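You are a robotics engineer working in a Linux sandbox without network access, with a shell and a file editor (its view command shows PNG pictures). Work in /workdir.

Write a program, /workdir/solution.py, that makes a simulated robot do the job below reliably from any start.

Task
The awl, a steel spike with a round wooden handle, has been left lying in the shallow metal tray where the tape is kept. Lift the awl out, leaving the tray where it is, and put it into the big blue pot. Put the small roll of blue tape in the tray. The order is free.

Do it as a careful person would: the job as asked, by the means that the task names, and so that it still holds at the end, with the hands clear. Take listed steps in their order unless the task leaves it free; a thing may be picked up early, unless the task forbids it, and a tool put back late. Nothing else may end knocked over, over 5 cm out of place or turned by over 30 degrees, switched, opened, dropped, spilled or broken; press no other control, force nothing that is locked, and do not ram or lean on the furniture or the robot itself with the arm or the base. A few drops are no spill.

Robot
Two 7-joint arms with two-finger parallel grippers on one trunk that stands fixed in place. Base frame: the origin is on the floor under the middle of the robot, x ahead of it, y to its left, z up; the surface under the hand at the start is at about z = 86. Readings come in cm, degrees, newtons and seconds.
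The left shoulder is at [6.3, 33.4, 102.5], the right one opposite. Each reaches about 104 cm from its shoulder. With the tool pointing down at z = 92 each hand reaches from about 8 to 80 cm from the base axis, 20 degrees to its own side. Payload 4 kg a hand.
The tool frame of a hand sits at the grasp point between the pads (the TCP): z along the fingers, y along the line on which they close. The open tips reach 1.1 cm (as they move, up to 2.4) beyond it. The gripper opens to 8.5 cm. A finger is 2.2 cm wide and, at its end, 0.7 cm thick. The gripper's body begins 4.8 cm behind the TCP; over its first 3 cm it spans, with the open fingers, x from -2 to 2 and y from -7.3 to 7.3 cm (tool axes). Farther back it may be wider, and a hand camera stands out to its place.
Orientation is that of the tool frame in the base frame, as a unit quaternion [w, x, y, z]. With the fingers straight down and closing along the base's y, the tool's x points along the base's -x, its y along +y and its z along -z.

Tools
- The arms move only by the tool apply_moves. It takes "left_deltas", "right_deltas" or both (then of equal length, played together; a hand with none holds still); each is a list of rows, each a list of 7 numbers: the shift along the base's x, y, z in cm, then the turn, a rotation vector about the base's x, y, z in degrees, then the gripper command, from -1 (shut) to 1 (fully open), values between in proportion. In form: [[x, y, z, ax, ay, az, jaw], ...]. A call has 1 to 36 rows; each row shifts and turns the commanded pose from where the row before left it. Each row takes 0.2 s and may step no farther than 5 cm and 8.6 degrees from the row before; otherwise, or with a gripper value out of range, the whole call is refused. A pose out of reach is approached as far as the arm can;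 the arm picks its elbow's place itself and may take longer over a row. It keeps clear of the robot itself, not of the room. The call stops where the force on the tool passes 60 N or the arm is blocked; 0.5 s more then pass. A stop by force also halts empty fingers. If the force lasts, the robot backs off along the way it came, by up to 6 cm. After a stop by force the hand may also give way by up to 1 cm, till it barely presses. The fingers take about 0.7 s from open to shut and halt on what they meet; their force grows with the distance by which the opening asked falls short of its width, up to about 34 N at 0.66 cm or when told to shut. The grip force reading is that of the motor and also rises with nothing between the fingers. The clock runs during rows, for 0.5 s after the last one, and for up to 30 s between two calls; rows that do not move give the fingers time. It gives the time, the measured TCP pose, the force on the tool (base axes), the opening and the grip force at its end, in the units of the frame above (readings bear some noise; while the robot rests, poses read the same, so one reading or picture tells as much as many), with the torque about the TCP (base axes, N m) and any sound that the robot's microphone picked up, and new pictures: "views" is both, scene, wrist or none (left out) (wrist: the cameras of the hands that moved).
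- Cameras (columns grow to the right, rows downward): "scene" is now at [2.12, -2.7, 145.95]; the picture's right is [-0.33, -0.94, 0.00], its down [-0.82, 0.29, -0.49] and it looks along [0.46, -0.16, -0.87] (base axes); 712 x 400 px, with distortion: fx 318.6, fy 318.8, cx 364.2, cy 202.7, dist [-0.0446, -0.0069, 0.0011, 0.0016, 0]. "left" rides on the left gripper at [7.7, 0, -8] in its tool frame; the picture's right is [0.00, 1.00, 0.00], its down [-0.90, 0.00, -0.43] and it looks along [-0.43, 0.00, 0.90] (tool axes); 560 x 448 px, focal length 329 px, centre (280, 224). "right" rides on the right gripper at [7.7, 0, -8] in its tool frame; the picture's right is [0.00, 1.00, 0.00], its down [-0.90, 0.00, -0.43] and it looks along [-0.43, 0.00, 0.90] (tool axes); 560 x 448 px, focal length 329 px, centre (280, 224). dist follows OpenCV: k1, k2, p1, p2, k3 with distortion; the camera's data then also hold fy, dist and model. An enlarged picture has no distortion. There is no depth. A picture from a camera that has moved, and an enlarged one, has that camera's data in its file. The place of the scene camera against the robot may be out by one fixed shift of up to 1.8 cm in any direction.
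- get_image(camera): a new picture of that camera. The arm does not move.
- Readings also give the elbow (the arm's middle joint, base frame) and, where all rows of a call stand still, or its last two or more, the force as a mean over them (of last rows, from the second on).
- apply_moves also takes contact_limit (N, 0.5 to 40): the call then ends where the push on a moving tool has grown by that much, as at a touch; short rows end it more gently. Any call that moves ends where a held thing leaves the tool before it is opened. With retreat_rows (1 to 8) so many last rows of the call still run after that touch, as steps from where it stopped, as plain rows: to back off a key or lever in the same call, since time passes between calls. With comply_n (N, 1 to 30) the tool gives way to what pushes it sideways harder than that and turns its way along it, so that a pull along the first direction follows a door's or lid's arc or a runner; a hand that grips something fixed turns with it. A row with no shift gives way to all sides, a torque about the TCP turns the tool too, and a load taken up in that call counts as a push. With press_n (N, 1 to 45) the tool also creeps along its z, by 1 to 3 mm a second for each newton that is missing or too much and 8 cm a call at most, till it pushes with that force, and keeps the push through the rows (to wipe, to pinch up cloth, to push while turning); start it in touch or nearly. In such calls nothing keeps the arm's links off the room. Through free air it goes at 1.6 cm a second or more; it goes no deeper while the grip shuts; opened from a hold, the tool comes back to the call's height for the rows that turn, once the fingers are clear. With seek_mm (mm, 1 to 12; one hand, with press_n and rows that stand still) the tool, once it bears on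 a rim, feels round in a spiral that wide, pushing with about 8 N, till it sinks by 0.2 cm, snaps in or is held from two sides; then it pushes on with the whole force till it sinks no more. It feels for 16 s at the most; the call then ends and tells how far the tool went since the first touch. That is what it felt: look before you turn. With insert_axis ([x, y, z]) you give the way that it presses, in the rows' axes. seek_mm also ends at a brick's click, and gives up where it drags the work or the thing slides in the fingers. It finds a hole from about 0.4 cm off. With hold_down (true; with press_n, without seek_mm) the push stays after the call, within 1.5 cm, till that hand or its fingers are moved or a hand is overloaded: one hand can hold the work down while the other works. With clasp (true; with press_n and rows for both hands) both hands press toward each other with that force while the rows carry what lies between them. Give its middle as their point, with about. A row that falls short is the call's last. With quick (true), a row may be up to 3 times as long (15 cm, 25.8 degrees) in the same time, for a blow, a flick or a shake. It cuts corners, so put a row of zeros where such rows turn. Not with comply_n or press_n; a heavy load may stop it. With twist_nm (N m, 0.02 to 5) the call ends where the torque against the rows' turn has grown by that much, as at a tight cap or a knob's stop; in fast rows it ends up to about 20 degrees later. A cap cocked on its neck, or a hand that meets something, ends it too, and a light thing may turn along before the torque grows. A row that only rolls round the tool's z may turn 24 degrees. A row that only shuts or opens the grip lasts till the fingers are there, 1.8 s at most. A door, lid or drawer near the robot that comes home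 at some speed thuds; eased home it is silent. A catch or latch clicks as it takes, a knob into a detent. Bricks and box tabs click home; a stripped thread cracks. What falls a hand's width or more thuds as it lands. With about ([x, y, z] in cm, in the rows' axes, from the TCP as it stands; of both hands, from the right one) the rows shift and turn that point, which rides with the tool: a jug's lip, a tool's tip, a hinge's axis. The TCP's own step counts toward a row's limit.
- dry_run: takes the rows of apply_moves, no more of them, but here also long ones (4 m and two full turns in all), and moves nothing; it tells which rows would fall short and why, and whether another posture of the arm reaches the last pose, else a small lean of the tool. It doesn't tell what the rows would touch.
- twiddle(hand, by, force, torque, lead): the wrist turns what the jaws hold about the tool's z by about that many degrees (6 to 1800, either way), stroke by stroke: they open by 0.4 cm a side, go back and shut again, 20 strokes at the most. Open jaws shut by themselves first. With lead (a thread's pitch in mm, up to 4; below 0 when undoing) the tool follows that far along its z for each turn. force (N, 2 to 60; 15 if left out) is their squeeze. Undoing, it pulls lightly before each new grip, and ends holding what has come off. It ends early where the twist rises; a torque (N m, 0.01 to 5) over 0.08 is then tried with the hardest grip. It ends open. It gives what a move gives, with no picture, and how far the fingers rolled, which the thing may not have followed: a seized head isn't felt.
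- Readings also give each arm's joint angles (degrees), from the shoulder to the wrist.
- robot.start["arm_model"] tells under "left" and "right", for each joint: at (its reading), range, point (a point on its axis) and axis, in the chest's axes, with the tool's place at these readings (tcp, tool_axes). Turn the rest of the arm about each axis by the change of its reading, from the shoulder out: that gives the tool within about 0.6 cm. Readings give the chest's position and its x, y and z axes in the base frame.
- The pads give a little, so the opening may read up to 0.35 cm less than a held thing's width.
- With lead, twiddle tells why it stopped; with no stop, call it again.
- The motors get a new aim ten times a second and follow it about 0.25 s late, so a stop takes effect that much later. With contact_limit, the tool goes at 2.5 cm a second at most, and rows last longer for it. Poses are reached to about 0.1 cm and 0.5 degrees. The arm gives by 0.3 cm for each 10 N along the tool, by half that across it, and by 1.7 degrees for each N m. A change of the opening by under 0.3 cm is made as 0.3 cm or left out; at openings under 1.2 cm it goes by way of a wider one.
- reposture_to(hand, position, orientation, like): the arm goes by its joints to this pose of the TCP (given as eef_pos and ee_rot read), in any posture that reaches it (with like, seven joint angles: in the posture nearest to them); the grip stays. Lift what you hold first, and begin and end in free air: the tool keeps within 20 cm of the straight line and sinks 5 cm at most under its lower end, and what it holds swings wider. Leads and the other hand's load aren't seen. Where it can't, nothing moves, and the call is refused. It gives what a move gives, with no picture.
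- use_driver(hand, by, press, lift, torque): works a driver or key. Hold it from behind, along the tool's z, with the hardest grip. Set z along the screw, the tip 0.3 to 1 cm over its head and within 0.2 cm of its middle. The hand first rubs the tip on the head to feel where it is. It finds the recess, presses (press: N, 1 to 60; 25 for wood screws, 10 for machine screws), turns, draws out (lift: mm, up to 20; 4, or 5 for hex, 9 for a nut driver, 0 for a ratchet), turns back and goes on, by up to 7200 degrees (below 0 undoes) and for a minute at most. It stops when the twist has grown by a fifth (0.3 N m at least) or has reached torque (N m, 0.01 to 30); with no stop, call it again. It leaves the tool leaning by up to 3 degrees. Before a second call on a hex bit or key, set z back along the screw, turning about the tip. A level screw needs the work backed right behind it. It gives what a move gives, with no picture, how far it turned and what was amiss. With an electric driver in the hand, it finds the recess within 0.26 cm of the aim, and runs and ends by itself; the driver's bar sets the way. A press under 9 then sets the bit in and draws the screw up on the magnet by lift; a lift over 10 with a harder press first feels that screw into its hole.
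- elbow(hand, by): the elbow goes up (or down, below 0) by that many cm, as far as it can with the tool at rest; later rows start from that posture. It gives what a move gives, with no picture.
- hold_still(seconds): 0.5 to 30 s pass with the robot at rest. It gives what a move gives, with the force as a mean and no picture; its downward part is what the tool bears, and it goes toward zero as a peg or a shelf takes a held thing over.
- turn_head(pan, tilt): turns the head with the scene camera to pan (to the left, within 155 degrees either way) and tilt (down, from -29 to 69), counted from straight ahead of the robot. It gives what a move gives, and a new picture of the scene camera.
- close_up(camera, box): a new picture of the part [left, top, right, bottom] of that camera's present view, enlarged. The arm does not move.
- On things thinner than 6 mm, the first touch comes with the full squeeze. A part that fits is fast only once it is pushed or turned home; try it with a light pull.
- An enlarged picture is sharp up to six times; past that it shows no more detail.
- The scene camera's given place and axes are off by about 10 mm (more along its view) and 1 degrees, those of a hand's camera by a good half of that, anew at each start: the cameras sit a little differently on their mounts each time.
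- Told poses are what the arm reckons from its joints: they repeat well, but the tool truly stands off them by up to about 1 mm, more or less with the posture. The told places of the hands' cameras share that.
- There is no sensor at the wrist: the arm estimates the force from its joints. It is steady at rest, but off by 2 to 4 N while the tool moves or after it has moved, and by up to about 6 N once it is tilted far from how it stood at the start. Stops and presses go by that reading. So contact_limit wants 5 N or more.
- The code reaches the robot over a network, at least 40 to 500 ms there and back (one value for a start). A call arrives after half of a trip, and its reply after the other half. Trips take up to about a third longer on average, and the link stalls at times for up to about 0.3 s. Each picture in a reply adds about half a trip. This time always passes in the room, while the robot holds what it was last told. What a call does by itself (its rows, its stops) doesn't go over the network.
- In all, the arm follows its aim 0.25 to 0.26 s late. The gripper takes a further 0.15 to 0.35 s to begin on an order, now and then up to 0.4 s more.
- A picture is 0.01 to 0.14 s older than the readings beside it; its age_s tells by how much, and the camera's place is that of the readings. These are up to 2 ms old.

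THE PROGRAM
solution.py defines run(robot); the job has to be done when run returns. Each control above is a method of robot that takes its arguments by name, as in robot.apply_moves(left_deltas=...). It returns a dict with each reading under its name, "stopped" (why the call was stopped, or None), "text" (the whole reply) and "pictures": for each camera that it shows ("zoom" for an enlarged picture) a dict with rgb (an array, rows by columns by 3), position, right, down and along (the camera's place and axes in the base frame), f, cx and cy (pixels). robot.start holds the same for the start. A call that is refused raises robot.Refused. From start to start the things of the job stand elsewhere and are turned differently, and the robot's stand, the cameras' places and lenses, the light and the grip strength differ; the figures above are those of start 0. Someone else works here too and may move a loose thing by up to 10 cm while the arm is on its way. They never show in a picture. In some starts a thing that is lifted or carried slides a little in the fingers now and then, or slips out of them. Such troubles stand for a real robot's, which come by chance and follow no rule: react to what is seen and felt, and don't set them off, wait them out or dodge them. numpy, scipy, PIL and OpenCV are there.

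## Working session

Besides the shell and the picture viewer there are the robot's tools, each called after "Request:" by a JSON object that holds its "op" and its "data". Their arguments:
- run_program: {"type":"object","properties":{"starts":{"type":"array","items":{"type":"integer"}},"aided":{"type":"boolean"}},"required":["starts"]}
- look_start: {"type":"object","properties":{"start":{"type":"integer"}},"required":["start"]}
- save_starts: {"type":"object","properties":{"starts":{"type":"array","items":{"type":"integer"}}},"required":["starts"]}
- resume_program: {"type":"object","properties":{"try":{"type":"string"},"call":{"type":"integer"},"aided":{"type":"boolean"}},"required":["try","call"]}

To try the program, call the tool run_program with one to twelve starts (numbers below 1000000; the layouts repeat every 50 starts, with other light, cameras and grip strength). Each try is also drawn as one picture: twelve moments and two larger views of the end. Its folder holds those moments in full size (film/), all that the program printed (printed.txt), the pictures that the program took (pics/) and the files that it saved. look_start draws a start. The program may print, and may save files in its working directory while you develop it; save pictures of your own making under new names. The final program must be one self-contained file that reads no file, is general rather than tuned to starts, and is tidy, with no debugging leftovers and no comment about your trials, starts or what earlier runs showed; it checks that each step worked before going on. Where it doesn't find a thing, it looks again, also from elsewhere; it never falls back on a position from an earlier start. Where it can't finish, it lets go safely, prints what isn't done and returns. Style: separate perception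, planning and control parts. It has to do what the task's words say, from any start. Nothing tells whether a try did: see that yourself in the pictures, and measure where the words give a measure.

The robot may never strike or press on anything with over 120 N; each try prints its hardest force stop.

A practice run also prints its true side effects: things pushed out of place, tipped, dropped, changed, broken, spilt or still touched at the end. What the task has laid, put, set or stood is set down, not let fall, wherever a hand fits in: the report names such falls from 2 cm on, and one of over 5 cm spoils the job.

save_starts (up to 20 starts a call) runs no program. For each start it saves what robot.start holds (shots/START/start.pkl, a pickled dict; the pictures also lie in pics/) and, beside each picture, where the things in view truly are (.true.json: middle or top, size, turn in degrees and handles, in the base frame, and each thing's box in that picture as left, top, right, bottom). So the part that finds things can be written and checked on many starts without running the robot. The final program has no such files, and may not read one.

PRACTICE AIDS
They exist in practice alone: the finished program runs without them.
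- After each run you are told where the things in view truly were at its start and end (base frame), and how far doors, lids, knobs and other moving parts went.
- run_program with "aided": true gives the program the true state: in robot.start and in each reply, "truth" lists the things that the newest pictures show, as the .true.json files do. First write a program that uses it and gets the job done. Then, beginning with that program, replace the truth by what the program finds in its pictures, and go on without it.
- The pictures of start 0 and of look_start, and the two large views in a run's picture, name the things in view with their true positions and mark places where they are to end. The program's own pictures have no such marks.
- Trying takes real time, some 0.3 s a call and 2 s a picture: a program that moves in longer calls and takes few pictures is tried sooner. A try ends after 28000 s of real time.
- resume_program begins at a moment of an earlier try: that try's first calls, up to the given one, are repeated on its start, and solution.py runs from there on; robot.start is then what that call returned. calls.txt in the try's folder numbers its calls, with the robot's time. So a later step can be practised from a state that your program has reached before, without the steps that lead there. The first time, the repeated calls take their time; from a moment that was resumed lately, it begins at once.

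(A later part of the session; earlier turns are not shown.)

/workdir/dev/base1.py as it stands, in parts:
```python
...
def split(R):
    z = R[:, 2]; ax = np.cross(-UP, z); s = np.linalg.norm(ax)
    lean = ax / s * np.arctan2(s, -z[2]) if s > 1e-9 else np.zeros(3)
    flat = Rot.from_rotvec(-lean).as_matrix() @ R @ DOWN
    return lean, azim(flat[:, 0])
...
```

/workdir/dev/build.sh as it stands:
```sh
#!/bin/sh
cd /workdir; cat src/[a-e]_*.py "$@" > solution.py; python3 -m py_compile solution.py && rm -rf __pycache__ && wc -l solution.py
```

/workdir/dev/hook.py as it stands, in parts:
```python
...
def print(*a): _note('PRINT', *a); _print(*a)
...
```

```bash
cd /workdir && cp dev/solution_20of20.py solution.py && python3 dev/show.py 030_start56 14 75 | cut -c1-200 | grep -v "find pot\|find tape"; diff -r src_v5 src
```

```text
15 look  [awl [43.8, -10.7, 92.8] -89.0 90] [pot [43.3, -18.3, 91.0] 25.0 0] [tape [40.0, 35.3, 86.9] 50.0 0]
       cal 86.06 [487, 487, 687]
16 look scene
       find tray 1 ([44.19, 4.92, 86.06], 'x', [0.01, 1.0, 0.0], 's0.83 v1.00') 1.1s
18 apply_mov search_awl>look_down_at>bring_up>travel>move t82.1 r [ 44.1   4.9 109.1] w8.53 F[-1  0  0] q[ 40  32 -11  54   6  93  46] 
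19 look right [tray [44.1, 5.0, 87.1] -90.0 0]
       find awl 1 None 1.5s
21 apply_mov search_awl>look_down_at>bring_up>travel>move t86.6 r [ 43.2 -18.4 109.1] w8.53 F[ 1 -1 -1] q[18 12 -4 84  1 84 49] 
22 look right
       find awl 1 None 1.5s
24 apply_mov search_awl>look_down_at>bring_up>travel>move t90.7 r [ 33.1 -12.1 109. ] w8.53 F[ 0 -1  0] q[ 26   5 -12  94   1  82  50] 
25 look right
       find awl 1 None 1.5s
27 apply_mov search_awl>look_down_at>bring_up>travel>move t95.1 r [ 52.9 -11.9 109.1] w8.53 F[-1  0  0] q[22 28 -3 61  2 91 49] 
28 look right
       find awl 1 None 1.5s
30 apply_mov search_awl>look_down_at>bring_up>travel>move t99.4 r [ 33. -36. 109.] w8.53 F[1 0 0] q[  4  -6   9 104   1  82  48] 
31 look right
       find awl 1 None 1.4s
33 apply_mov search_awl>look_down_at>bring_up>travel>move t103.0 r [ 53.  -35.9 109. ] w8.53 F[-1  1  0] q[ 2 22  9 71 -3 88 53] 
34 look right
       find awl 1 None 1.5s
36 apply_mov search_awl>look_down_at>bring_up>travel>move t108.9 r [ 33.   11.9 109.1] w8.53 F[0 1 0] q[ 51  31 -15  58   8  92  45] 
37 look right
       find awl 1 ([43.5, -10.32, 89.05], 'x', [-0.0, 0.02, 1.0], 's0.84 v0.85') 1.5s
39 apply_mov take>hover>bring_up>travel>move t113.3 r [ 43.6  -9.4 103.1] w8.53 F[-1  0  1] q[27 20 -7 86  2 75 57] 
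40 look scene
41 look right
       find awl 2 None 1.5s
42 look scene
43 look right
       find awl 2 ([43.8, -10.6, 89.11], 'x', [-0.0, 0.0, 1.0], 's0.74 v1.00') 1.5s
       find tray 2 ([44.18, 5.0, 86.06], 'x', [0.0, 1.0, 0.0], 's0.86 v1.00') 0.0s
45 apply_mov take>hover>move t120.3 r [43.8 -9.6 93. ] w5.59 F[ 1 -1  1] q[51 49  1 70 27 97 35] 
46 look scene
47 look right
       find awl 2 ([43.81, -10.55, 88.8], 'x', [-0.0, 0.04, 1.0], 's0.97 v0.80') 0.0s
48 apply_mov take>grip>move t122.4 r [43.9 -9.6 92.6] w5.59 F[ 1 -2  0] q[51 49  1 71 27 97 35] 
49 apply_mov take>grip>feel_towards t124.7 r [43.7 -9.6 89.5] w5.59 F[ 2 -2  2] q[51 51  1 73 26 93 33] 
50 apply_mov take>grip>set_opening t126.5 r [43.7 -9.6 89.5] w2.55 F[ 1 -2  2] q[51 51  1 73 26 93 33] 
51 apply_mov take>move t128.0 r [43.7 -9.6 94.3] w2.55 F[ 1 -1 -1] q[50 47  1 70 27 98 36] 
53 apply_mov set_down>move t133.6 r [44.3  5.2 93.3] w2.55 F[-2  2 -2] q[  8  32 -28 105 -37  32  90] 
54 look scene [awl [44.2, 1.8, 92.6] -91.0 19]
55 look right
56 look scene
       in hand awl None
       find tray 3 ([44.13, 4.94, 86.06], 'x', [0.0, 1.0, 0.0], 's0.87 v0.54') 0.0s
57 apply_mov set_down>lower>move t135.3 r [44.1  5.2 93.3] w2.55 F[-2  0 -2] q[  8  31 -27 104 -36  33  89] 
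58 apply_mov set_down>lower>feel_towards t138.4 r [44.1  5.3 89. ] w2.55 F[-3  2  4] q[  6  37 -30 107 -38  25  95] 
59 apply_mov set_down>release>set_opening t140.5 r [44.1  5.3 89. ] w3.59 F[-2  2 -1] q[  6  37 -30 107 -38  25  95] 
60 apply_mov set_down>move t141.7 r [44.1  3.4 91. ] w3.59 F[-3  4 -1] q[  3  34 -30 108 -37  29  94] 
       PRINT Trying again: the awl had to be laid down for a better grip.
61 apply_mov park>travel>rise>move t144.5 r [ 44.1   3.4 103.1] w3.59 F[0 0 1] q[40 31 -7 67  4 82 43] 
63 apply_mov park>travel>move t148.0 r [ 29.9 -44.  114.1] w8.53 F[0 0 0] q[ 2 -8 23 96  3 92 71] 
64 look scene [awl [44.1, 1.9, 88.1] -90.0 18]
       find tray 1 ([44.23, 4.93, 86.06], 'x', [0.0, 1.0, 0.0], 's0.93 v1.00') 0.0s
66 apply_mov search_awl>look_down_at>bring_up>travel>move t153.6 r [ 44.2   3.5 109. ] w8.53 F[-2  1  0] q[40 31 -7 57  4 93 48] 
67 look right
       find awl 1 ([44.18, 5.96, 87.79], 'x', [-0.02, -0.99, 0.15], 's0.93 v1.00') 1.4s
69 apply_mov take>hover>bring_up>travel>move t157.6 r [ 44.2   6.2 103.1] w8.53 F[0 1 3] q[42 34 -7 62  4 84 41] 
70 look scene
71 look right
       find awl 2 ([44.15, 5.91, 87.71], 'x', [-0.02, -0.99, 0.15], 's0.93 v1.00') 0.0s
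       find tray 2 ([44.12, 4.96, 86.06], 'x', [0.01, 1.0, 0.0], 's0.92 v1.00') 0.0s
73 apply_mov take>hover>move t160.6 r [44.2  6.3 92.8] w3.69 F[1 0 2] q[49 46 -3 61 10 84 35] 
74 look scene
75 look right
       find awl 2 ([44.14, 5.95, 87.73], 'x', [-0.02, -0.99, 0.14], 's0.89 v1.00') 0.0s
76 apply_mov take>grip>move t161.9 r [44.1  6.3 92.1] w3.69 F[0 0 2] q[49 46 -4 61 11 84 35] 
diff -r src_v5/b_perception.py src/b_perception.py
433c433
< def awl_candidates(view, bench_z, bounds):
---
> def lying_awl_candidates(view, bench_z):
435c435
<     grid = TopView(bounds, bench_z + AWL_RADIUS + 0.3)
---
>     grid = TopView(WORKSPACE, bench_z + AWL_RADIUS + 0.3)
446a447,454
> def standing_awl_candidates(view, bench_z):
>     """Places where the handle and the ferrule of an awl on its butt would show, the one straight over the other."""
>     grids = [TopView(WORKSPACE, bench_z + TRAY_FLOOR / 2.0 - AWL_BUTT + x) for x in (0.0, AWL_FERRULE)]
>     wood = np.clip(view.woodiness, -0.3, 0.8) * view.clear
>     layers = [(grid.read(view, wood), box(-0.6, 0.6, -0.6, 0.6), box(-2.5, 2.5, -2.5, 2.5), 0.3) for grid in grids]
>     return [awl_pose(point, 0.0, 90.0) for point, _, score in sweep(grids[0], layers, [0.0], 3) if score > 0.15]
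> 
> 
448c456
<     """The awl lying in the tray or on the bench, in the nearest view only: from afar its edges mislead."""
---
>     """The awl in the tray or on the bench, in the nearest view only: from afar its edges mislead."""
451,452c459,460
<     def best_of(poses):
<         return best_fit([refit_awl([view], pose, (1.0, 1.0, 0.4, 6.0, 8.0), 0.6) for pose in poses], 0.73, 0.6)
---
>     def refits(poses):
>         return [refit_awl([view], pose, (1.0, 1.0, 0.4, 6.0, 8.0), 0.6) for pose in poses]
454c462,467
<     return (expected and best_of([expected])) or best_of(awl_candidates(view, bench_z, WORKSPACE))
---
>     fits = refits([expected] if expected else [])
>     if not best_fit(fits, 0.73, 0.6):
>         fits = refits(lying_awl_candidates(view, bench_z))
>         if not best_fit(fits, 0.82, 0.6):
>             fits += refits(standing_awl_candidates(view, bench_z))
>     return best_fit(fits, 0.73, 0.6)
476a490,492
>     unmoved = refit(0.0, 0.0, 0.0)
>     if name == "awl" and unmoved.seen < 0.65:  # the spike is hidden, and the handle alone tells too little
>         return None
478c494
<     return best_fit([refit(0.0, 0.0, 0.0)], 0.88, 0.4) or best_fit((refit(*change) for change in changes), 0.7, 0.4)
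---
>     return best_fit([unmoved], 0.88, 0.4) or best_fit((refit(*change) for change in changes), 0.7, 0.4)
510,511c526,529
<         flat = abs(tape.R[2, 2]) > np.cos(np.radians(10.0))
<         return bool(flat and self.over_tray(tape.p, 0.3 - TAPE_RADIUS)
---
>         tilt = min(angle_between(UP, tape.R[:, 2]), angle_between(-UP, tape.R[:, 2]))
>         if self.over_tray(tape.p, -TAPE_RADIUS - 2.0 * TRAY_WALL):  # too far from the rim to lean on it
>             return tilt < 30.0
>         return bool(tilt < 10.0 and self.over_tray(tape.p, 0.3 - TAPE_RADIUS)
diff -r src_v5/c_planning.py src/c_planning.py
159c159
< def awl_grasps(world, model):
---
> def lying_awl_grasps(world, model):
178a179,194
> 
> 
> def standing_awl_grasps(world, model):
>     """Ways to take an awl that stands on its butt: aslant from above, with the camera away from the spike."""
>     point, cloud = settled(world, world.poses["awl"], -AWL_BUTT).p, obstacles(world, "awl")
>     grasps = []
>     for yaw, slack in product(range(0, 360, 15), (1.5, 0.6)):
>         frame = pointing_down(point, yaw).then(Pose(np.zeros(3), turn([0.0, -45.0, 0.0])))
>         if model.strain(frame) < MOST_STRAIN:
>             grasps.append(grasp_of(world, model, awl_pose(point, yaw, 90.0), frame, awl_width(0.0), slack, 1.0, cloud))
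>     return list(filter(None, grasps))
> 
> 
> def awl_grasps(world, model):
>     stands = angle_between(UP, world.poses["awl"].R[:, 0]) < 20.0
>     return standing_awl_grasps(world, model) if stands else lying_awl_grasps(world, model)
diff -r src_v5/e_job.py src/e_job.py
72a73
>         world.poses["awl"] = None
```

View /workdir/runs/030_start56/film.png

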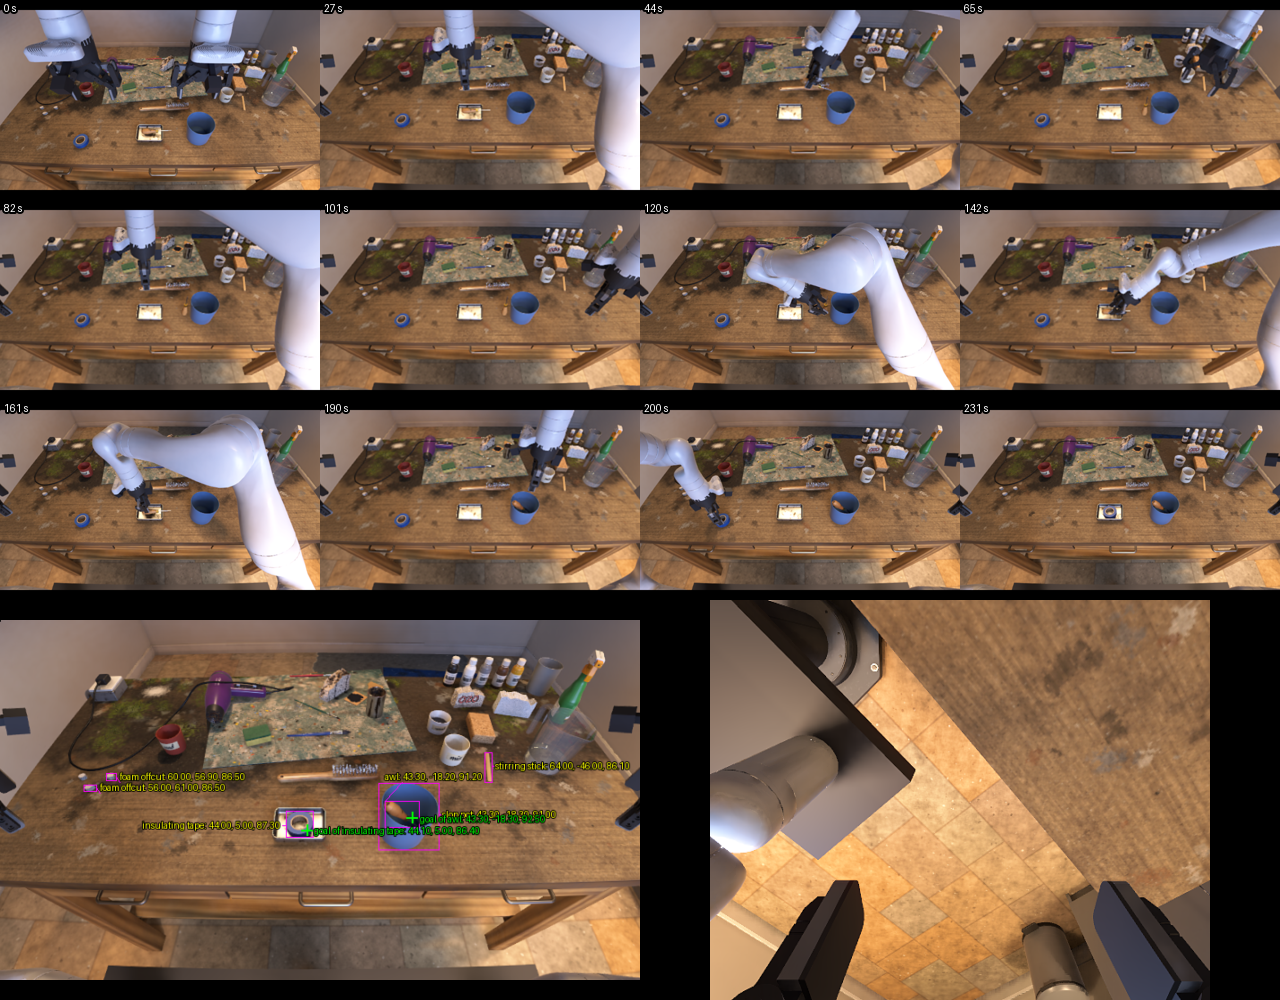

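```bash
cd /workdir && rm -rf src_v6 && cp -r src src_v6 && dev/build.sh && awk 'length>120' solution.py | wc -l; grep -nE "pickle|open\(|truth|_LOG|sleep|import os|import sys" solution.py; python3 -m pyflakes solution.py 2>&1 | head; tail -14 solution.py; ls runs shots | grep -E "20[0-9][0-9]" | head
```

```text
1446 solution.py
0
python3.13: No module named pyflakes
        return trouble


def run(robot):
    job = Job(robot)
    unready = job.persist(job.get_ready)
    troubles = {"the awl is not in the pot": unready or job.persist(job.awl_into_pot),
                "the tape is not in the tray": unready or job.persist(job.tape_into_tray),
                "the hands are not clear": job.persist(job.clear_hands)}
    for what, trouble in troubles.items():
        if trouble:
            print(f"Not done: {what} ({trouble}).")
    if not any(troubles.values()):
        print("Done: the awl is in the pot and the tape lies in the tray.")
```

Request:
{"op": "run_program", "data": {"starts": [2000,2001,2002,2003,2004,2005,2006,2007,2008,2009,2010,2011]}}

```text
start 2000: the program ran to its end; ended at 111 s after 78 calls; force stops 0; side effects: none; picture: runs/031_start2000/film.png
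truly, at the start (base frame, cm): awl middle [39.6, 7.0, 88.1], turned -91.0 degrees; slop pot middle [39.8, -41.7, 91.0], turned 35.0 degrees; insulating tape middle [33.8, 27.6, 86.9], turned 28.0 degrees; scrap tray top [39.0, 10.0, 86.4], turned -90.0 degrees; scrap tray middle [39.0, 10.0, 87.1], turned -90.0 degrees; wire brush middle [54.6, 3.0, 87.8], turned -87.0 degrees; mixing cup middle [62.0, -31.0, 89.0], turned -90.0 degrees; stirring stick middle [59.0, -41.0, 86.1], turned -15.0 degrees; middle bench drawer middle [45.1, 4.0, 73.9], slid to 0.0 (shut 0.0, open 33.0)
truly, at the end (base frame, cm): awl middle [39.8, -41.5, 91.2], turned -104.0 degrees; slop pot middle [39.8, -41.6, 91.0], turned 35.0 degrees; insulating tape middle [39.0, 10.0, 87.3], turned 14.0 degrees; scrap tray top [39.0, 10.0, 86.4], turned -90.0 degrees; water jug middle [62.0, -57.0, 93.2], turned 10.0 degrees; stirring stick middle [59.0, -41.0, 86.1], turned -15.0 degrees; foam offcut middle [51.0, 66.0, 86.5], turned -90.0 degrees; foam offcut middle [55.0, 61.9, 86.5], turned -90.0 degrees; right bench drawer middle [45.1, -44.7, 73.9], slid to 0.0 (shut 0.0, open 33.0); mixing cup middle [62.0, -31.0, 89.0], turned -90.0 degrees; left bench drawer middle [45.1, 52.7, 73.9], slid to 0.0 (shut 0.0, open 33.0); scrap tray middle [39.0, 10.0, 87.1], turned -90.0 degrees; sand pot middle [66.5, 47.5, 89.0], turned -90.0 degrees
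truly, parts that move: middle bench drawer slides from 0 (shut) to 330 (open) mm: 0 at the start, 0 to 0 on the way, 0 at the end; left bench drawer slides from 0 (shut) to 330 (open) mm: 0 at the start, 0 to 0 on the way, 0 at the end; right bench drawer slides from 0 (shut) to 330 (open) mm: 0 at the start, 0 to 0 on the way, 0 at the end
Done: the awl is in the pot and the tape lies in the tray.

start 2001: the program ran to its end; ended at 128 s after 78 calls; force stops 0; side effects: none; picture: runs/031_start2001/film.png
truly, at the start (base frame, cm): awl middle [39.6, 2.0, 88.1], turned -91.0 degrees; slop pot middle [38.8, -35.2, 91.0], turned 116.0 degrees; insulating tape middle [35.1, 19.2, 86.9], turned -106.0 degrees; scrap tray top [39.0, 5.0, 86.4], turned -90.0 degrees; scrap tray middle [39.0, 5.0, 87.1], turned -90.0 degrees; wire brush middle [54.6, -2.0, 87.8], turned -87.0 degrees; mixing cup middle [62.0, -36.0, 89.0], turned -90.0 degrees; blue mop brush middle [71.4, 1.0, 86.8], turned -86.0 degrees; sponge middle [70.0, 19.0, 87.6]; stirring stick middle [59.0, -46.0, 86.1], turned -15.0 degrees; middle bench drawer middle [45.1, -1.0, 73.9], slid to 0.0 (shut 0.0, open 33.0)
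truly, at the end (base frame, cm): awl middle [38.8, -35.1, 91.1], turned -90.0 degrees; slop pot middle [38.8, -35.2, 91.0], turned 117.0 degrees; insulating tape middle [39.0, 5.0, 87.3], turned -105.0 degrees; scrap tray top [39.0, 5.0, 86.4], turned -90.0 degrees; foam offcut middle [51.0, 61.0, 86.5], turned -90.0 degrees; foam offcut middle [55.0, 56.9, 86.5], turned -90.0 degrees; stirring stick middle [59.0, -46.0, 86.1], turned -15.0 degrees; mixing cup middle [62.0, -36.0, 89.0], turned -90.0 degrees; water jug middle [62.0, -62.0, 93.2], turned 10.0 degrees; foam offcut middle [55.0, 65.0, 86.5], turned -90.0 degrees; left bench drawer middle [45.1, 47.7, 73.9], slid to 0.0 (shut 0.0, open 33.0); right bench drawer middle [45.1, -49.7, 73.9], slid to 0.0 (shut 0.0, open 33.0); sand pot middle [66.5, 42.5, 89.0], turned -90.0 degrees
truly, parts that move: middle bench drawer slides from 0 (shut) to 330 (open) mm: 0 at the start, 0 to 0 on the way, 0 at the end; left bench drawer slides from 0 (shut) to 330 (open) mm: 0 at the start, 0 to 0 on the way, 0 at the end; right bench drawer slides from 0 (shut) to 330 (open) mm: 0 at the start, 0 to 0 on the way, 0 at the end
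Done: the awl is in the pot and the tape lies in the tray.

start 2002: the program ran to its end; ended at 104 s after 78 calls; force stops 0; side effects: none; picture: runs/031_start2002/film.png
truly, at the start (base frame, cm): awl middle [39.6, 7.0, 88.1], turned -91.0 degrees; slop pot middle [42.1, -22.9, 91.0], turned -99.0 degrees; insulating tape middle [38.7, 22.5, 86.9], turned -159.0 degrees; scrap tray top [39.0, 10.0, 86.4], turned -90.0 degrees; scrap tray middle [39.0, 10.0, 87.1], turned -90.0 degrees; wire brush middle [54.6, 3.0, 87.8], turned -87.0 degrees; sponge middle [70.0, 24.0, 87.6]; mixing cup middle [62.0, -31.0, 89.0], turned -90.0 degrees; blue mop brush middle [71.4, 6.0, 86.8], turned -86.0 degrees; middle bench drawer middle [45.1, 4.0, 73.9], slid to 0.0 (shut 0.0, open 33.0)
truly, at the end (base frame, cm): awl middle [42.2, -22.8, 91.2], turned -89.0 degrees; slop pot middle [42.1, -22.9, 91.0], turned -98.0 degrees; insulating tape middle [38.9, 10.0, 87.3], turned -130.0 degrees; scrap tray top [39.0, 10.0, 86.4], turned -90.0 degrees; water jug middle [62.0, -57.0, 93.2], turned 10.0 degrees; stirring stick middle [59.0, -41.0, 86.1], turned -15.0 degrees; foam offcut middle [51.0, 66.0, 86.5], turned -90.0 degrees; foam offcut middle [55.0, 61.9, 86.5], turned -90.0 degrees; right bench drawer middle [45.1, -44.7, 73.9], slid to 0.0 (shut 0.0, open 33.0); mixing cup middle [62.0, -31.0, 89.0], turned -90.0 degrees; left bench drawer middle [45.1, 52.7, 73.9], slid to 0.0 (shut 0.0, open 33.0); sand pot middle [66.5, 47.5, 89.0], turned -90.0 degrees; scrap tray middle [39.0, 10.0, 87.1], turned -90.0 degrees
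truly, parts that move: middle bench drawer slides from 0 (shut) to 330 (open) mm: 0 at the start, 0 to 0 on the way, 0 at the end; left bench drawer slides from 0 (shut) to 330 (open) mm: 0 at the start, 0 to 0 on the way, 0 at the end; right bench drawer slides from 0 (shut) to 330 (open) mm: 0 at the start, 0 to 0 on the way, 0 at the end
Done: the awl is in the pot and the tape lies in the tray.

start 2003: the program ran to its end; ended at 127 s after 78 calls; force stops 0; side effects: none; picture: runs/031_start2003/film.png
truly, at the start (base frame, cm): awl middle [44.6, 7.0, 88.1], turned -91.0 degrees; slop pot middle [46.6, -33.0, 91.0], turned -169.0 degrees; insulating tape middle [57.8, 39.5, 86.9], turned -125.0 degrees; scrap tray top [44.0, 10.0, 86.4], turned -90.0 degrees; scrap tray middle [44.0, 10.0, 87.1], turned -90.0 degrees; wire brush middle [59.6, 3.0, 87.8], turned -87.0 degrees; mixing cup middle [67.0, -31.0, 89.0], turned -90.0 degrees; stirring stick middle [64.0, -41.0, 86.1], turned -15.0 degrees
truly, at the end (base frame, cm): awl middle [46.6, -32.9, 91.1], turned -93.0 degrees; slop pot middle [46.5, -33.0, 91.0], turned -170.0 degrees; insulating tape middle [43.9, 10.0, 87.3], turned -155.0 degrees; scrap tray top [44.0, 10.0, 86.4], turned -90.0 degrees; foam offcut middle [56.0, 66.0, 86.5], turned -90.0 degrees; water jug middle [67.0, -57.0, 93.2], turned 10.0 degrees; stirring stick middle [64.0, -41.0, 86.1], turned -15.0 degrees; foam offcut middle [60.0, 61.9, 86.5], turned -90.0 degrees; right bench drawer middle [50.1, -44.7, 73.9], slid to 0.0 (shut 0.0, open 33.0)
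truly, parts that move: middle bench drawer slides from 0 (shut) to 330 (open) mm: 0 at the start, 0 to 0 on the way, 0 at the end; right bench drawer slides from 0 (shut) to 330 (open) mm: 0 at the start, 0 to 0 on the way, 0 at the end; left bench drawer slides from 0 (shut) to 330 (open) mm: 0 at the start, 0 to 0 on the way, 0 at the end
Done: the awl is in the pot and the tape lies in the tray.

start 2004: the program ran to its end; ended at 107 s after 78 calls; force stops 0; side effects: none; picture: runs/031_start2004/film.png
truly, at the start (base frame, cm): awl middle [44.6, 2.0, 88.1], turned -91.0 degrees; slop pot middle [46.1, -30.4, 91.0], turned 177.0 degrees; insulating tape middle [32.3, 20.0, 86.9], turned -3.0 degrees; scrap tray top [44.0, 5.0, 86.4], turned -90.0 degrees; scrap tray middle [44.0, 5.0, 87.1], turned -90.0 degrees; wire brush middle [59.6, -2.0, 87.8], turned -87.0 degrees; mixing cup middle [67.0, -36.0, 89.0], turned -90.0 degrees
truly, at the end (base frame, cm): awl middle [46.0, -30.3, 91.2], turned -88.0 degrees; slop pot middle [46.1, -30.4, 91.0], turned 177.0 degrees; insulating tape middle [43.9, 5.0, 87.3], turned -4.0 degrees; scrap tray top [44.0, 5.0, 86.4], turned -90.0 degrees; foam offcut middle [56.0, 61.0, 86.5], turned -90.0 degrees; foam offcut middle [60.0, 56.9, 86.5], turned -90.0 degrees; stirring stick middle [64.0, -46.0, 86.1], turned -15.0 degrees
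truly, parts that move: left bench drawer slides from 0 (shut) to 330 (open) mm: 0 at the start, 0 to 0 on the way, 0 at the end; right bench drawer slides from 0 (shut) to 330 (open) mm: 0 at the start, 0 to 0 on the way, 0 at the end; middle bench drawer slides from 0 (shut) to 330 (open) mm: 0 at the start, 0 to 0 on the way, 0 at the end
Done: the awl is in the pot and the tape lies in the tray.

start 2005: the program ran to its end; ended at 120 s after 78 calls; force stops 0; side effects: none; picture: runs/031_start2005/film.png
truly, at the start (base frame, cm): awl middle [39.6, -3.0, 88.1], turned -91.0 degrees; slop pot middle [39.8, -33.9, 91.0], turned -161.0 degrees; insulating tape middle [34.9, 12.2, 86.9], turned -165.0 degrees; scrap tray top [39.0, 0.0, 86.4], turned -90.0 degrees; scrap tray middle [39.0, 0.0, 87.1], turned -90.0 degrees; wire brush middle [54.6, -7.0, 87.8], turned -87.0 degrees; mixing cup middle [62.0, -41.0, 89.0], turned -90.0 degrees; stirring stick middle [59.0, -51.0, 86.1], turned -15.0 degrees; sponge middle [70.0, 14.0, 87.6]; water jug middle [62.0, -67.0, 93.2], turned 10.0 degrees; blue mop brush middle [71.4, -4.0, 86.8], turned -86.0 degrees; wash pot middle [75.0, -40.0, 88.3], turned -90.0 degrees; middle bench drawer middle [45.1, -6.0, 73.9], slid to 0.0 (shut 0.0, open 33.0); sanding block middle [74.0, -53.0, 87.5], turned -8.0 degrees; right bench drawer middle [45.1, -54.7, 73.9], slid to 0.0 (shut 0.0, open 33.0)
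truly, at the end (base frame, cm): awl middle [39.7, -33.9, 91.1], turned -84.0 degrees; slop pot middle [39.8, -34.0, 91.0], turned -161.0 degrees; insulating tape middle [39.0, 0.0, 87.3], turned -120.0 degrees; scrap tray top [39.0, 0.0, 86.4], turned -90.0 degrees; foam offcut middle [51.0, 56.0, 86.5], turned -90.0 degrees; foam offcut middle [55.0, 51.9, 86.5], turned -90.0 degrees; foam offcut middle [55.0, 60.0, 86.5], turned -90.0 degrees; stirring stick middle [59.0, -51.0, 86.1], turned -15.0 degrees; mixing cup middle [62.0, -41.0, 89.0], turned -90.0 degrees; left bench drawer middle [45.1, 42.7, 73.9], slid to 0.0 (shut 0.0, open 33.0); right bench drawer middle [45.1, -54.7, 73.9], slid to 0.0 (shut 0.0, open 33.0); water jug middle [62.0, -67.0, 93.2], turned 10.0 degrees
truly, parts that move: middle bench drawer slides from 0 (shut) to 330 (open) mm: 0 at the start, 0 to 0 on the way, 0 at the end; right bench drawer slides from 0 (shut) to 330 (open) mm: 0 at the start, 0 to 0 on the way, 0 at the end; left bench drawer slides from 0 (shut) to 330 (open) mm: 0 at the start, 0 to 0 on the way, 0 at the end
Done: the awl is in the pot and the tape lies in the tray.

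start 2006: the program ran to its end; ended at 112 s after 89 calls; force stops 0; side effects: none; picture: runs/031_start2006/film.png
truly, at the start (base frame, cm): awl middle [44.6, 2.0, 88.1], turned -91.0 degrees; slop pot middle [43.4, -16.6, 91.0], turned 23.0 degrees; insulating tape middle [40.0, 35.3, 86.9], turned 50.0 degrees; scrap tray top [44.0, 5.0, 86.4], turned -90.0 degrees; scrap tray middle [44.0, 5.0, 87.1], turned -90.0 degrees; wire brush middle [59.6, -2.0, 87.8], turned -87.0 degrees; middle bench drawer middle [50.1, -1.0, 73.9], slid to 0.0 (shut 0.0, open 33.0)
truly, at the end (base frame, cm): awl middle [43.4, -16.5, 91.2], turned -86.0 degrees; slop pot middle [43.4, -16.7, 91.0], turned 22.0 degrees; insulating tape middle [44.1, 5.0, 87.3], turned 124.0 degrees; scrap tray top [44.0, 5.0, 86.4], turned -90.0 degrees; foam offcut middle [56.0, 61.0, 86.5], turned -90.0 degrees; foam offcut middle [60.0, 56.9, 86.5], turned -90.0 degrees; stirring stick middle [64.0, -46.0, 86.1], turned -15.0 degrees
truly, parts that move: middle bench drawer slides from 0 (shut) to 330 (open) mm: 0 at the start, 0 to 0 on the way, 0 at the end; left bench drawer slides from 0 (shut) to 330 (open) mm: 0 at the start, 0 to 0 on the way, 0 at the end; right bench drawer slides from 0 (shut) to 330 (open) mm: 0 at the start, 0 to 0 on the way, 0 at the end
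Done: the awl is in the pot and the tape lies in the tray.

start 2007: the program ran to its end; ended at 100 s after 78 calls; force stops 0; side effects: none; picture: runs/031_start2007/film.png
truly, at the start (base frame, cm): awl middle [44.6, 2.0, 88.1], turned -91.0 degrees; slop pot middle [37.6, -27.3, 91.0], turned -129.0 degrees; insulating tape middle [43.6, 37.8, 86.9], turned -166.0 degrees; scrap tray top [44.0, 5.0, 86.4], turned -90.0 degrees; scrap tray middle [44.0, 5.0, 87.1], turned -90.0 degrees; wire brush middle [59.6, -2.0, 87.8], turned -87.0 degrees
truly, at the end (base frame, cm): awl middle [37.5, -27.2, 91.2], turned -91.0 degrees; slop pot middle [37.6, -27.3, 91.0], turned -129.0 degrees; insulating tape middle [44.0, 5.0, 87.3], turned -122.0 degrees; scrap tray top [44.0, 5.0, 86.4], turned -90.0 degrees; foam offcut middle [56.0, 61.0, 86.5], turned -90.0 degrees; foam offcut middle [60.0, 56.9, 86.5], turned -90.0 degrees; stirring stick middle [64.0, -46.0, 86.1], turned -15.0 degrees; left bench drawer middle [50.1, 47.7, 73.9], slid to 0.0 (shut 0.0, open 33.0)
truly, parts that move: left bench drawer slides from 0 (shut) to 330 (open) mm: 0 at the start, 0 to 0 on the way, 0 at the end; right bench drawer slides from 0 (shut) to 330 (open) mm: 0 at the start, 0 to 0 on the way, 0 at the end; middle bench drawer slides from 0 (shut) to 330 (open) mm: 0 at the start, 0 to 0 on the way, 0 at the end
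Done: the awl is in the pot and the tape lies in the tray.

start 2008: the program ran to its end; ended at 134 s after 78 calls; force stops 0; side effects: none; picture: runs/031_start2008/film.png
truly, at the start (base frame, cm): awl middle [34.6, -3.0, 88.1], turned -91.0 degrees; slop pot middle [24.8, -38.6, 91.0], turned -177.0 degrees; insulating tape middle [26.6, 31.5, 86.9], turned -114.0 degrees; scrap tray top [34.0, 0.0, 86.4], turned -90.0 degrees; scrap tray middle [34.0, 0.0, 87.1], turned -90.0 degrees; wire brush middle [49.6, -7.0, 87.8], turned -87.0 degrees; mixing cup middle [57.0, -41.0, 89.0], turned -90.0 degrees; sponge middle [65.0, 14.0, 87.6]
truly, at the end (base frame, cm): awl middle [24.7, -38.6, 91.2], turned -91.0 degrees; slop pot middle [24.8, -38.7, 91.0], turned -177.0 degrees; insulating tape middle [34.0, 0.0, 87.3], turned -71.0 degrees; scrap tray top [34.0, 0.0, 86.4], turned -90.0 degrees; foam offcut middle [46.0, 56.0, 86.5], turned -90.0 degrees; foam offcut middle [50.0, 51.9, 86.5], turned -90.0 degrees; mixing cup middle [57.0, -41.0, 89.0], turned -90.0 degrees; stirring stick middle [54.0, -51.0, 86.1], turned -15.0 degrees; foam offcut middle [50.0, 60.0, 86.5], turned -90.0 degrees; water jug middle [57.0, -67.0, 93.2], turned 10.0 degrees; sand pot middle [61.5, 37.5, 89.0], turned -90.0 degrees; left bench drawer middle [40.1, 42.7, 73.9], slid to 0.0 (shut 0.0, open 33.0); right bench drawer middle [40.1, -54.7, 73.9], slid to 0.0 (shut 0.0, open 33.0)
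truly, parts that move: left bench drawer slides from 0 (shut) to 330 (open) mm: 0 at the start, 0 to 0 on the way, 0 at the end; middle bench drawer slides from 0 (shut) to 330 (open) mm: 0 at the start, 0 to 0 on the way, 0 at the end; right bench drawer slides from 0 (shut) to 330 (open) mm: 0 at the start, 0 to 0 on the way, 0 at the end
Done: the awl is in the pot and the tape lies in the tray.

start 2009: the program ran to its end; ended at 103 s after 78 calls; force stops 0; side effects: none; picture: runs/031_start2009/film.png
truly, at the start (base frame, cm): awl middle [34.6, -3.0, 88.1], turned -91.0 degrees; slop pot middle [38.2, -21.5, 91.0], turned 73.0 degrees; insulating tape middle [23.9, 21.6, 86.9], turned 33.0 degrees; scrap tray top [34.0, 0.0, 86.4], turned -90.0 degrees; scrap tray middle [34.0, 0.0, 87.1], turned -90.0 degrees; wire brush middle [49.6, -7.0, 87.8], turned -87.0 degrees; sponge middle [65.0, 14.0, 87.6]; sand pot middle [61.5, 37.5, 89.0], turned -90.0 degrees
truly, at the end (base frame, cm): awl middle [38.0, -21.4, 91.2], turned -88.0 degrees; slop pot middle [38.2, -21.6, 91.0], turned 73.0 degrees; insulating tape middle [33.9, 0.0, 87.3], turned 33.0 degrees; scrap tray top [34.0, 0.0, 86.4], turned -90.0 degrees; foam offcut middle [46.0, 56.0, 86.5], turned -90.0 degrees; foam offcut middle [50.0, 51.9, 86.5], turned -90.0 degrees; mixing cup middle [57.0, -41.0, 89.0], turned -90.0 degrees; stirring stick middle [54.0, -51.0, 86.1], turned -15.0 degrees; foam offcut middle [50.0, 60.0, 86.5], turned -90.0 degrees; water jug middle [57.0, -67.0, 93.2], turned 10.0 degrees; sand pot middle [61.5, 37.5, 89.0], turned -90.0 degrees; left bench drawer middle [40.1, 42.7, 73.9], slid to 0.0 (shut 0.0, open 33.0); right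 bench drawer middle [40.1, -54.7, 73.9], slid to 0.0 (shut 0.0, open 33.0)
truly, parts that move: left bench drawer slides from 0 (shut) to 330 (open) mm: 0 at the start, 0 to 0 on the way, 0 at the end; middle bench drawer slides from 0 (shut) to 330 (open) mm: 0 at the start, 0 to 0 on the way, 0 at the end; right bench drawer slides from 0 (shut) to 330 (open) mm: 0 at the start, 0 to 0 on the way, 0 at the end
Done: the awl is in the pot and the tape lies in the tray.

start 2010: the program ran to its end; ended at 130 s after 95 calls; force stops 0; side effects: none; picture: runs/031_start2010/film.png
truly, at the start (base frame, cm): awl middle [39.6, 2.0, 88.1], turned -91.0 degrees; slop pot middle [37.4, -18.4, 91.0], turned -131.0 degrees; insulating tape middle [49.9, 18.1, 86.9], turned -11.0 degrees; scrap tray top [39.0, 5.0, 86.4], turned -90.0 degrees; scrap tray middle [39.0, 5.0, 87.1], turned -90.0 degrees; wire brush middle [54.6, -2.0, 87.8], turned -87.0 degrees
truly, at the end (base frame, cm): awl middle [37.4, -18.4, 91.2], turned -88.0 degrees; slop pot middle [37.4, -18.5, 91.0], turned -130.0 degrees; insulating tape middle [39.1, 5.0, 87.3], turned -55.0 degrees; scrap tray top [39.0, 5.0, 86.4], turned -90.0 degrees; foam offcut middle [51.0, 61.0, 86.5], turned -90.0 degrees; foam offcut middle [55.0, 56.9, 86.5], turned -90.0 degrees; stirring stick middle [59.0, -46.0, 86.1], turned -15.0 degrees; mixing cup middle [62.0, -36.0, 89.0], turned -90.0 degrees; water jug middle [62.0, -62.0, 93.2], turned 10.0 degrees; foam offcut middle [55.0, 65.0, 86.5], turned -90.0 degrees; left bench drawer middle [45.1, 47.7, 73.9], slid to 0.0 (shut 0.0, open 33.0); right bench drawer middle [45.1, -49.7, 73.9], slid to 0.0 (shut 0.0, open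 33.0); sand pot middle [66.5, 42.5, 89.0], turned -90.0 degrees
truly, parts that move: left bench drawer slides from 0 (shut) to 330 (open) mm: 0 at the start, 0 to 0 on the way, 0 at the end; right bench drawer slides from 0 (shut) to 330 (open) mm: 0 at the start, 0 to 0 on the way, 0 at the end; middle bench drawer slides from 0 (shut) to 330 (open) mm: 0 at the start, 0 to 0 on the way, 0 at the end
Trying again: the tape slipped out of the fingers.
Done: the awl is in the pot and the tape lies in the tray.

start 2011: the program ran to its end; ended at 142 s after 97 calls; force stops 0; side effects: none; picture: runs/031_start2011/film.png
truly, at the start (base frame, cm): awl middle [34.6, -3.0, 88.1], turned -91.0 degrees; slop pot middle [34.1, -46.5, 91.0], turned 34.0 degrees; insulating tape middle [38.6, 29.1, 86.9], turned -12.0 degrees; scrap tray top [34.0, 0.0, 86.4], turned -90.0 degrees; scrap tray middle [34.0, 0.0, 87.1], turned -90.0 degrees; wire brush middle [49.6, -7.0, 87.8], turned -87.0 degrees; sponge middle [65.0, 14.0, 87.6]; blue mop brush middle [66.4, -4.0, 86.8], turned -86.0 degrees; mixing cup middle [57.0, -41.0, 89.0], turned -90.0 degrees
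truly, at the end (base frame, cm): awl middle [34.2, -46.5, 91.2], turned -121.0 degrees; slop pot middle [34.1, -46.6, 91.0], turned 34.0 degrees; insulating tape middle [34.1, 0.0, 87.3], turned -51.0 degrees; scrap tray top [34.0, 0.0, 86.4], turned -90.0 degrees; foam offcut middle [46.0, 56.0, 86.5], turned -90.0 degrees; foam offcut middle [50.0, 51.9, 86.5], turned -90.0 degrees; mixing cup middle [57.0, -41.0, 89.0], turned -90.0 degrees; stirring stick middle [54.0, -51.0, 86.1], turned -15.0 degrees; foam offcut middle [50.0, 60.0, 86.5], turned -90.0 degrees; water jug middle [57.0, -67.0, 93.2], turned 10.0 degrees; sand pot middle [61.5, 37.5, 89.0], turned -90.0 degrees; left bench drawer middle [40.1, 42.7, 73.9], slid to 0.0 (shut 0.0, open 33.0); right bench drawer middle [40.1, -54.7, 73.9], slid to 0.0 (shut 0.0, open 33.0)
truly, parts that move: left bench drawer slides from 0 (shut) to 330 (open) mm: 0 at the start, 0 to 0 on the way, 0 at the end; middle bench drawer slides from 0 (shut) to 330 (open) mm: 0 at the start, 0 to 0 on the way, 0 at the end; right bench drawer slides from 0 (shut) to 330 (open) mm: 0 at the start, 0 to 0 on the way, 0 at the end
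Trying again: the tape slipped out of the fingers.
Done: the awl is in the pot and the tape lies in the tray.
```

```bash
cd /workdir && cp solution.py dev/solution_final.py && cat > dev/endm.py <<'EOF'
import sys,glob,cv2,numpy as np
ims=[]
for run in sorted(glob.glob(f'/workdir/runs/{sys.argv[1]}_*')):
    fs=sorted(glob.glob(run+'/film/*'))
    cand=[f for f in fs if 'end' not in f.split('/')[-1]] or fs
    im=cv2.imread(cand[-1]); h,w=im.shape[:2]
    im=cv2.resize(im[int(.38*h):int(.9*h),int(.3*w):int(.95*w)],(420,190),interpolation=cv2.INTER_CUBIC)
    cv2.putText(im,run.split('start')[1],(4,16),0,0.55,(0,255,255),1); ims.append(im)
cv2.imwrite('/workdir/dev/ends.png',np.vstack([np.hstack(ims[k:k+3]) for k in range(0,12,3)]))
print(fs[-3:])
EOF
python3 dev/endm.py 031
```

```text
['/workdir/runs/031_start2011/film/09_112s.png', '/workdir/runs/031_start2011/film/10_123s.png', '/workdir/runs/031_start2011/film/11_142s.png']
```

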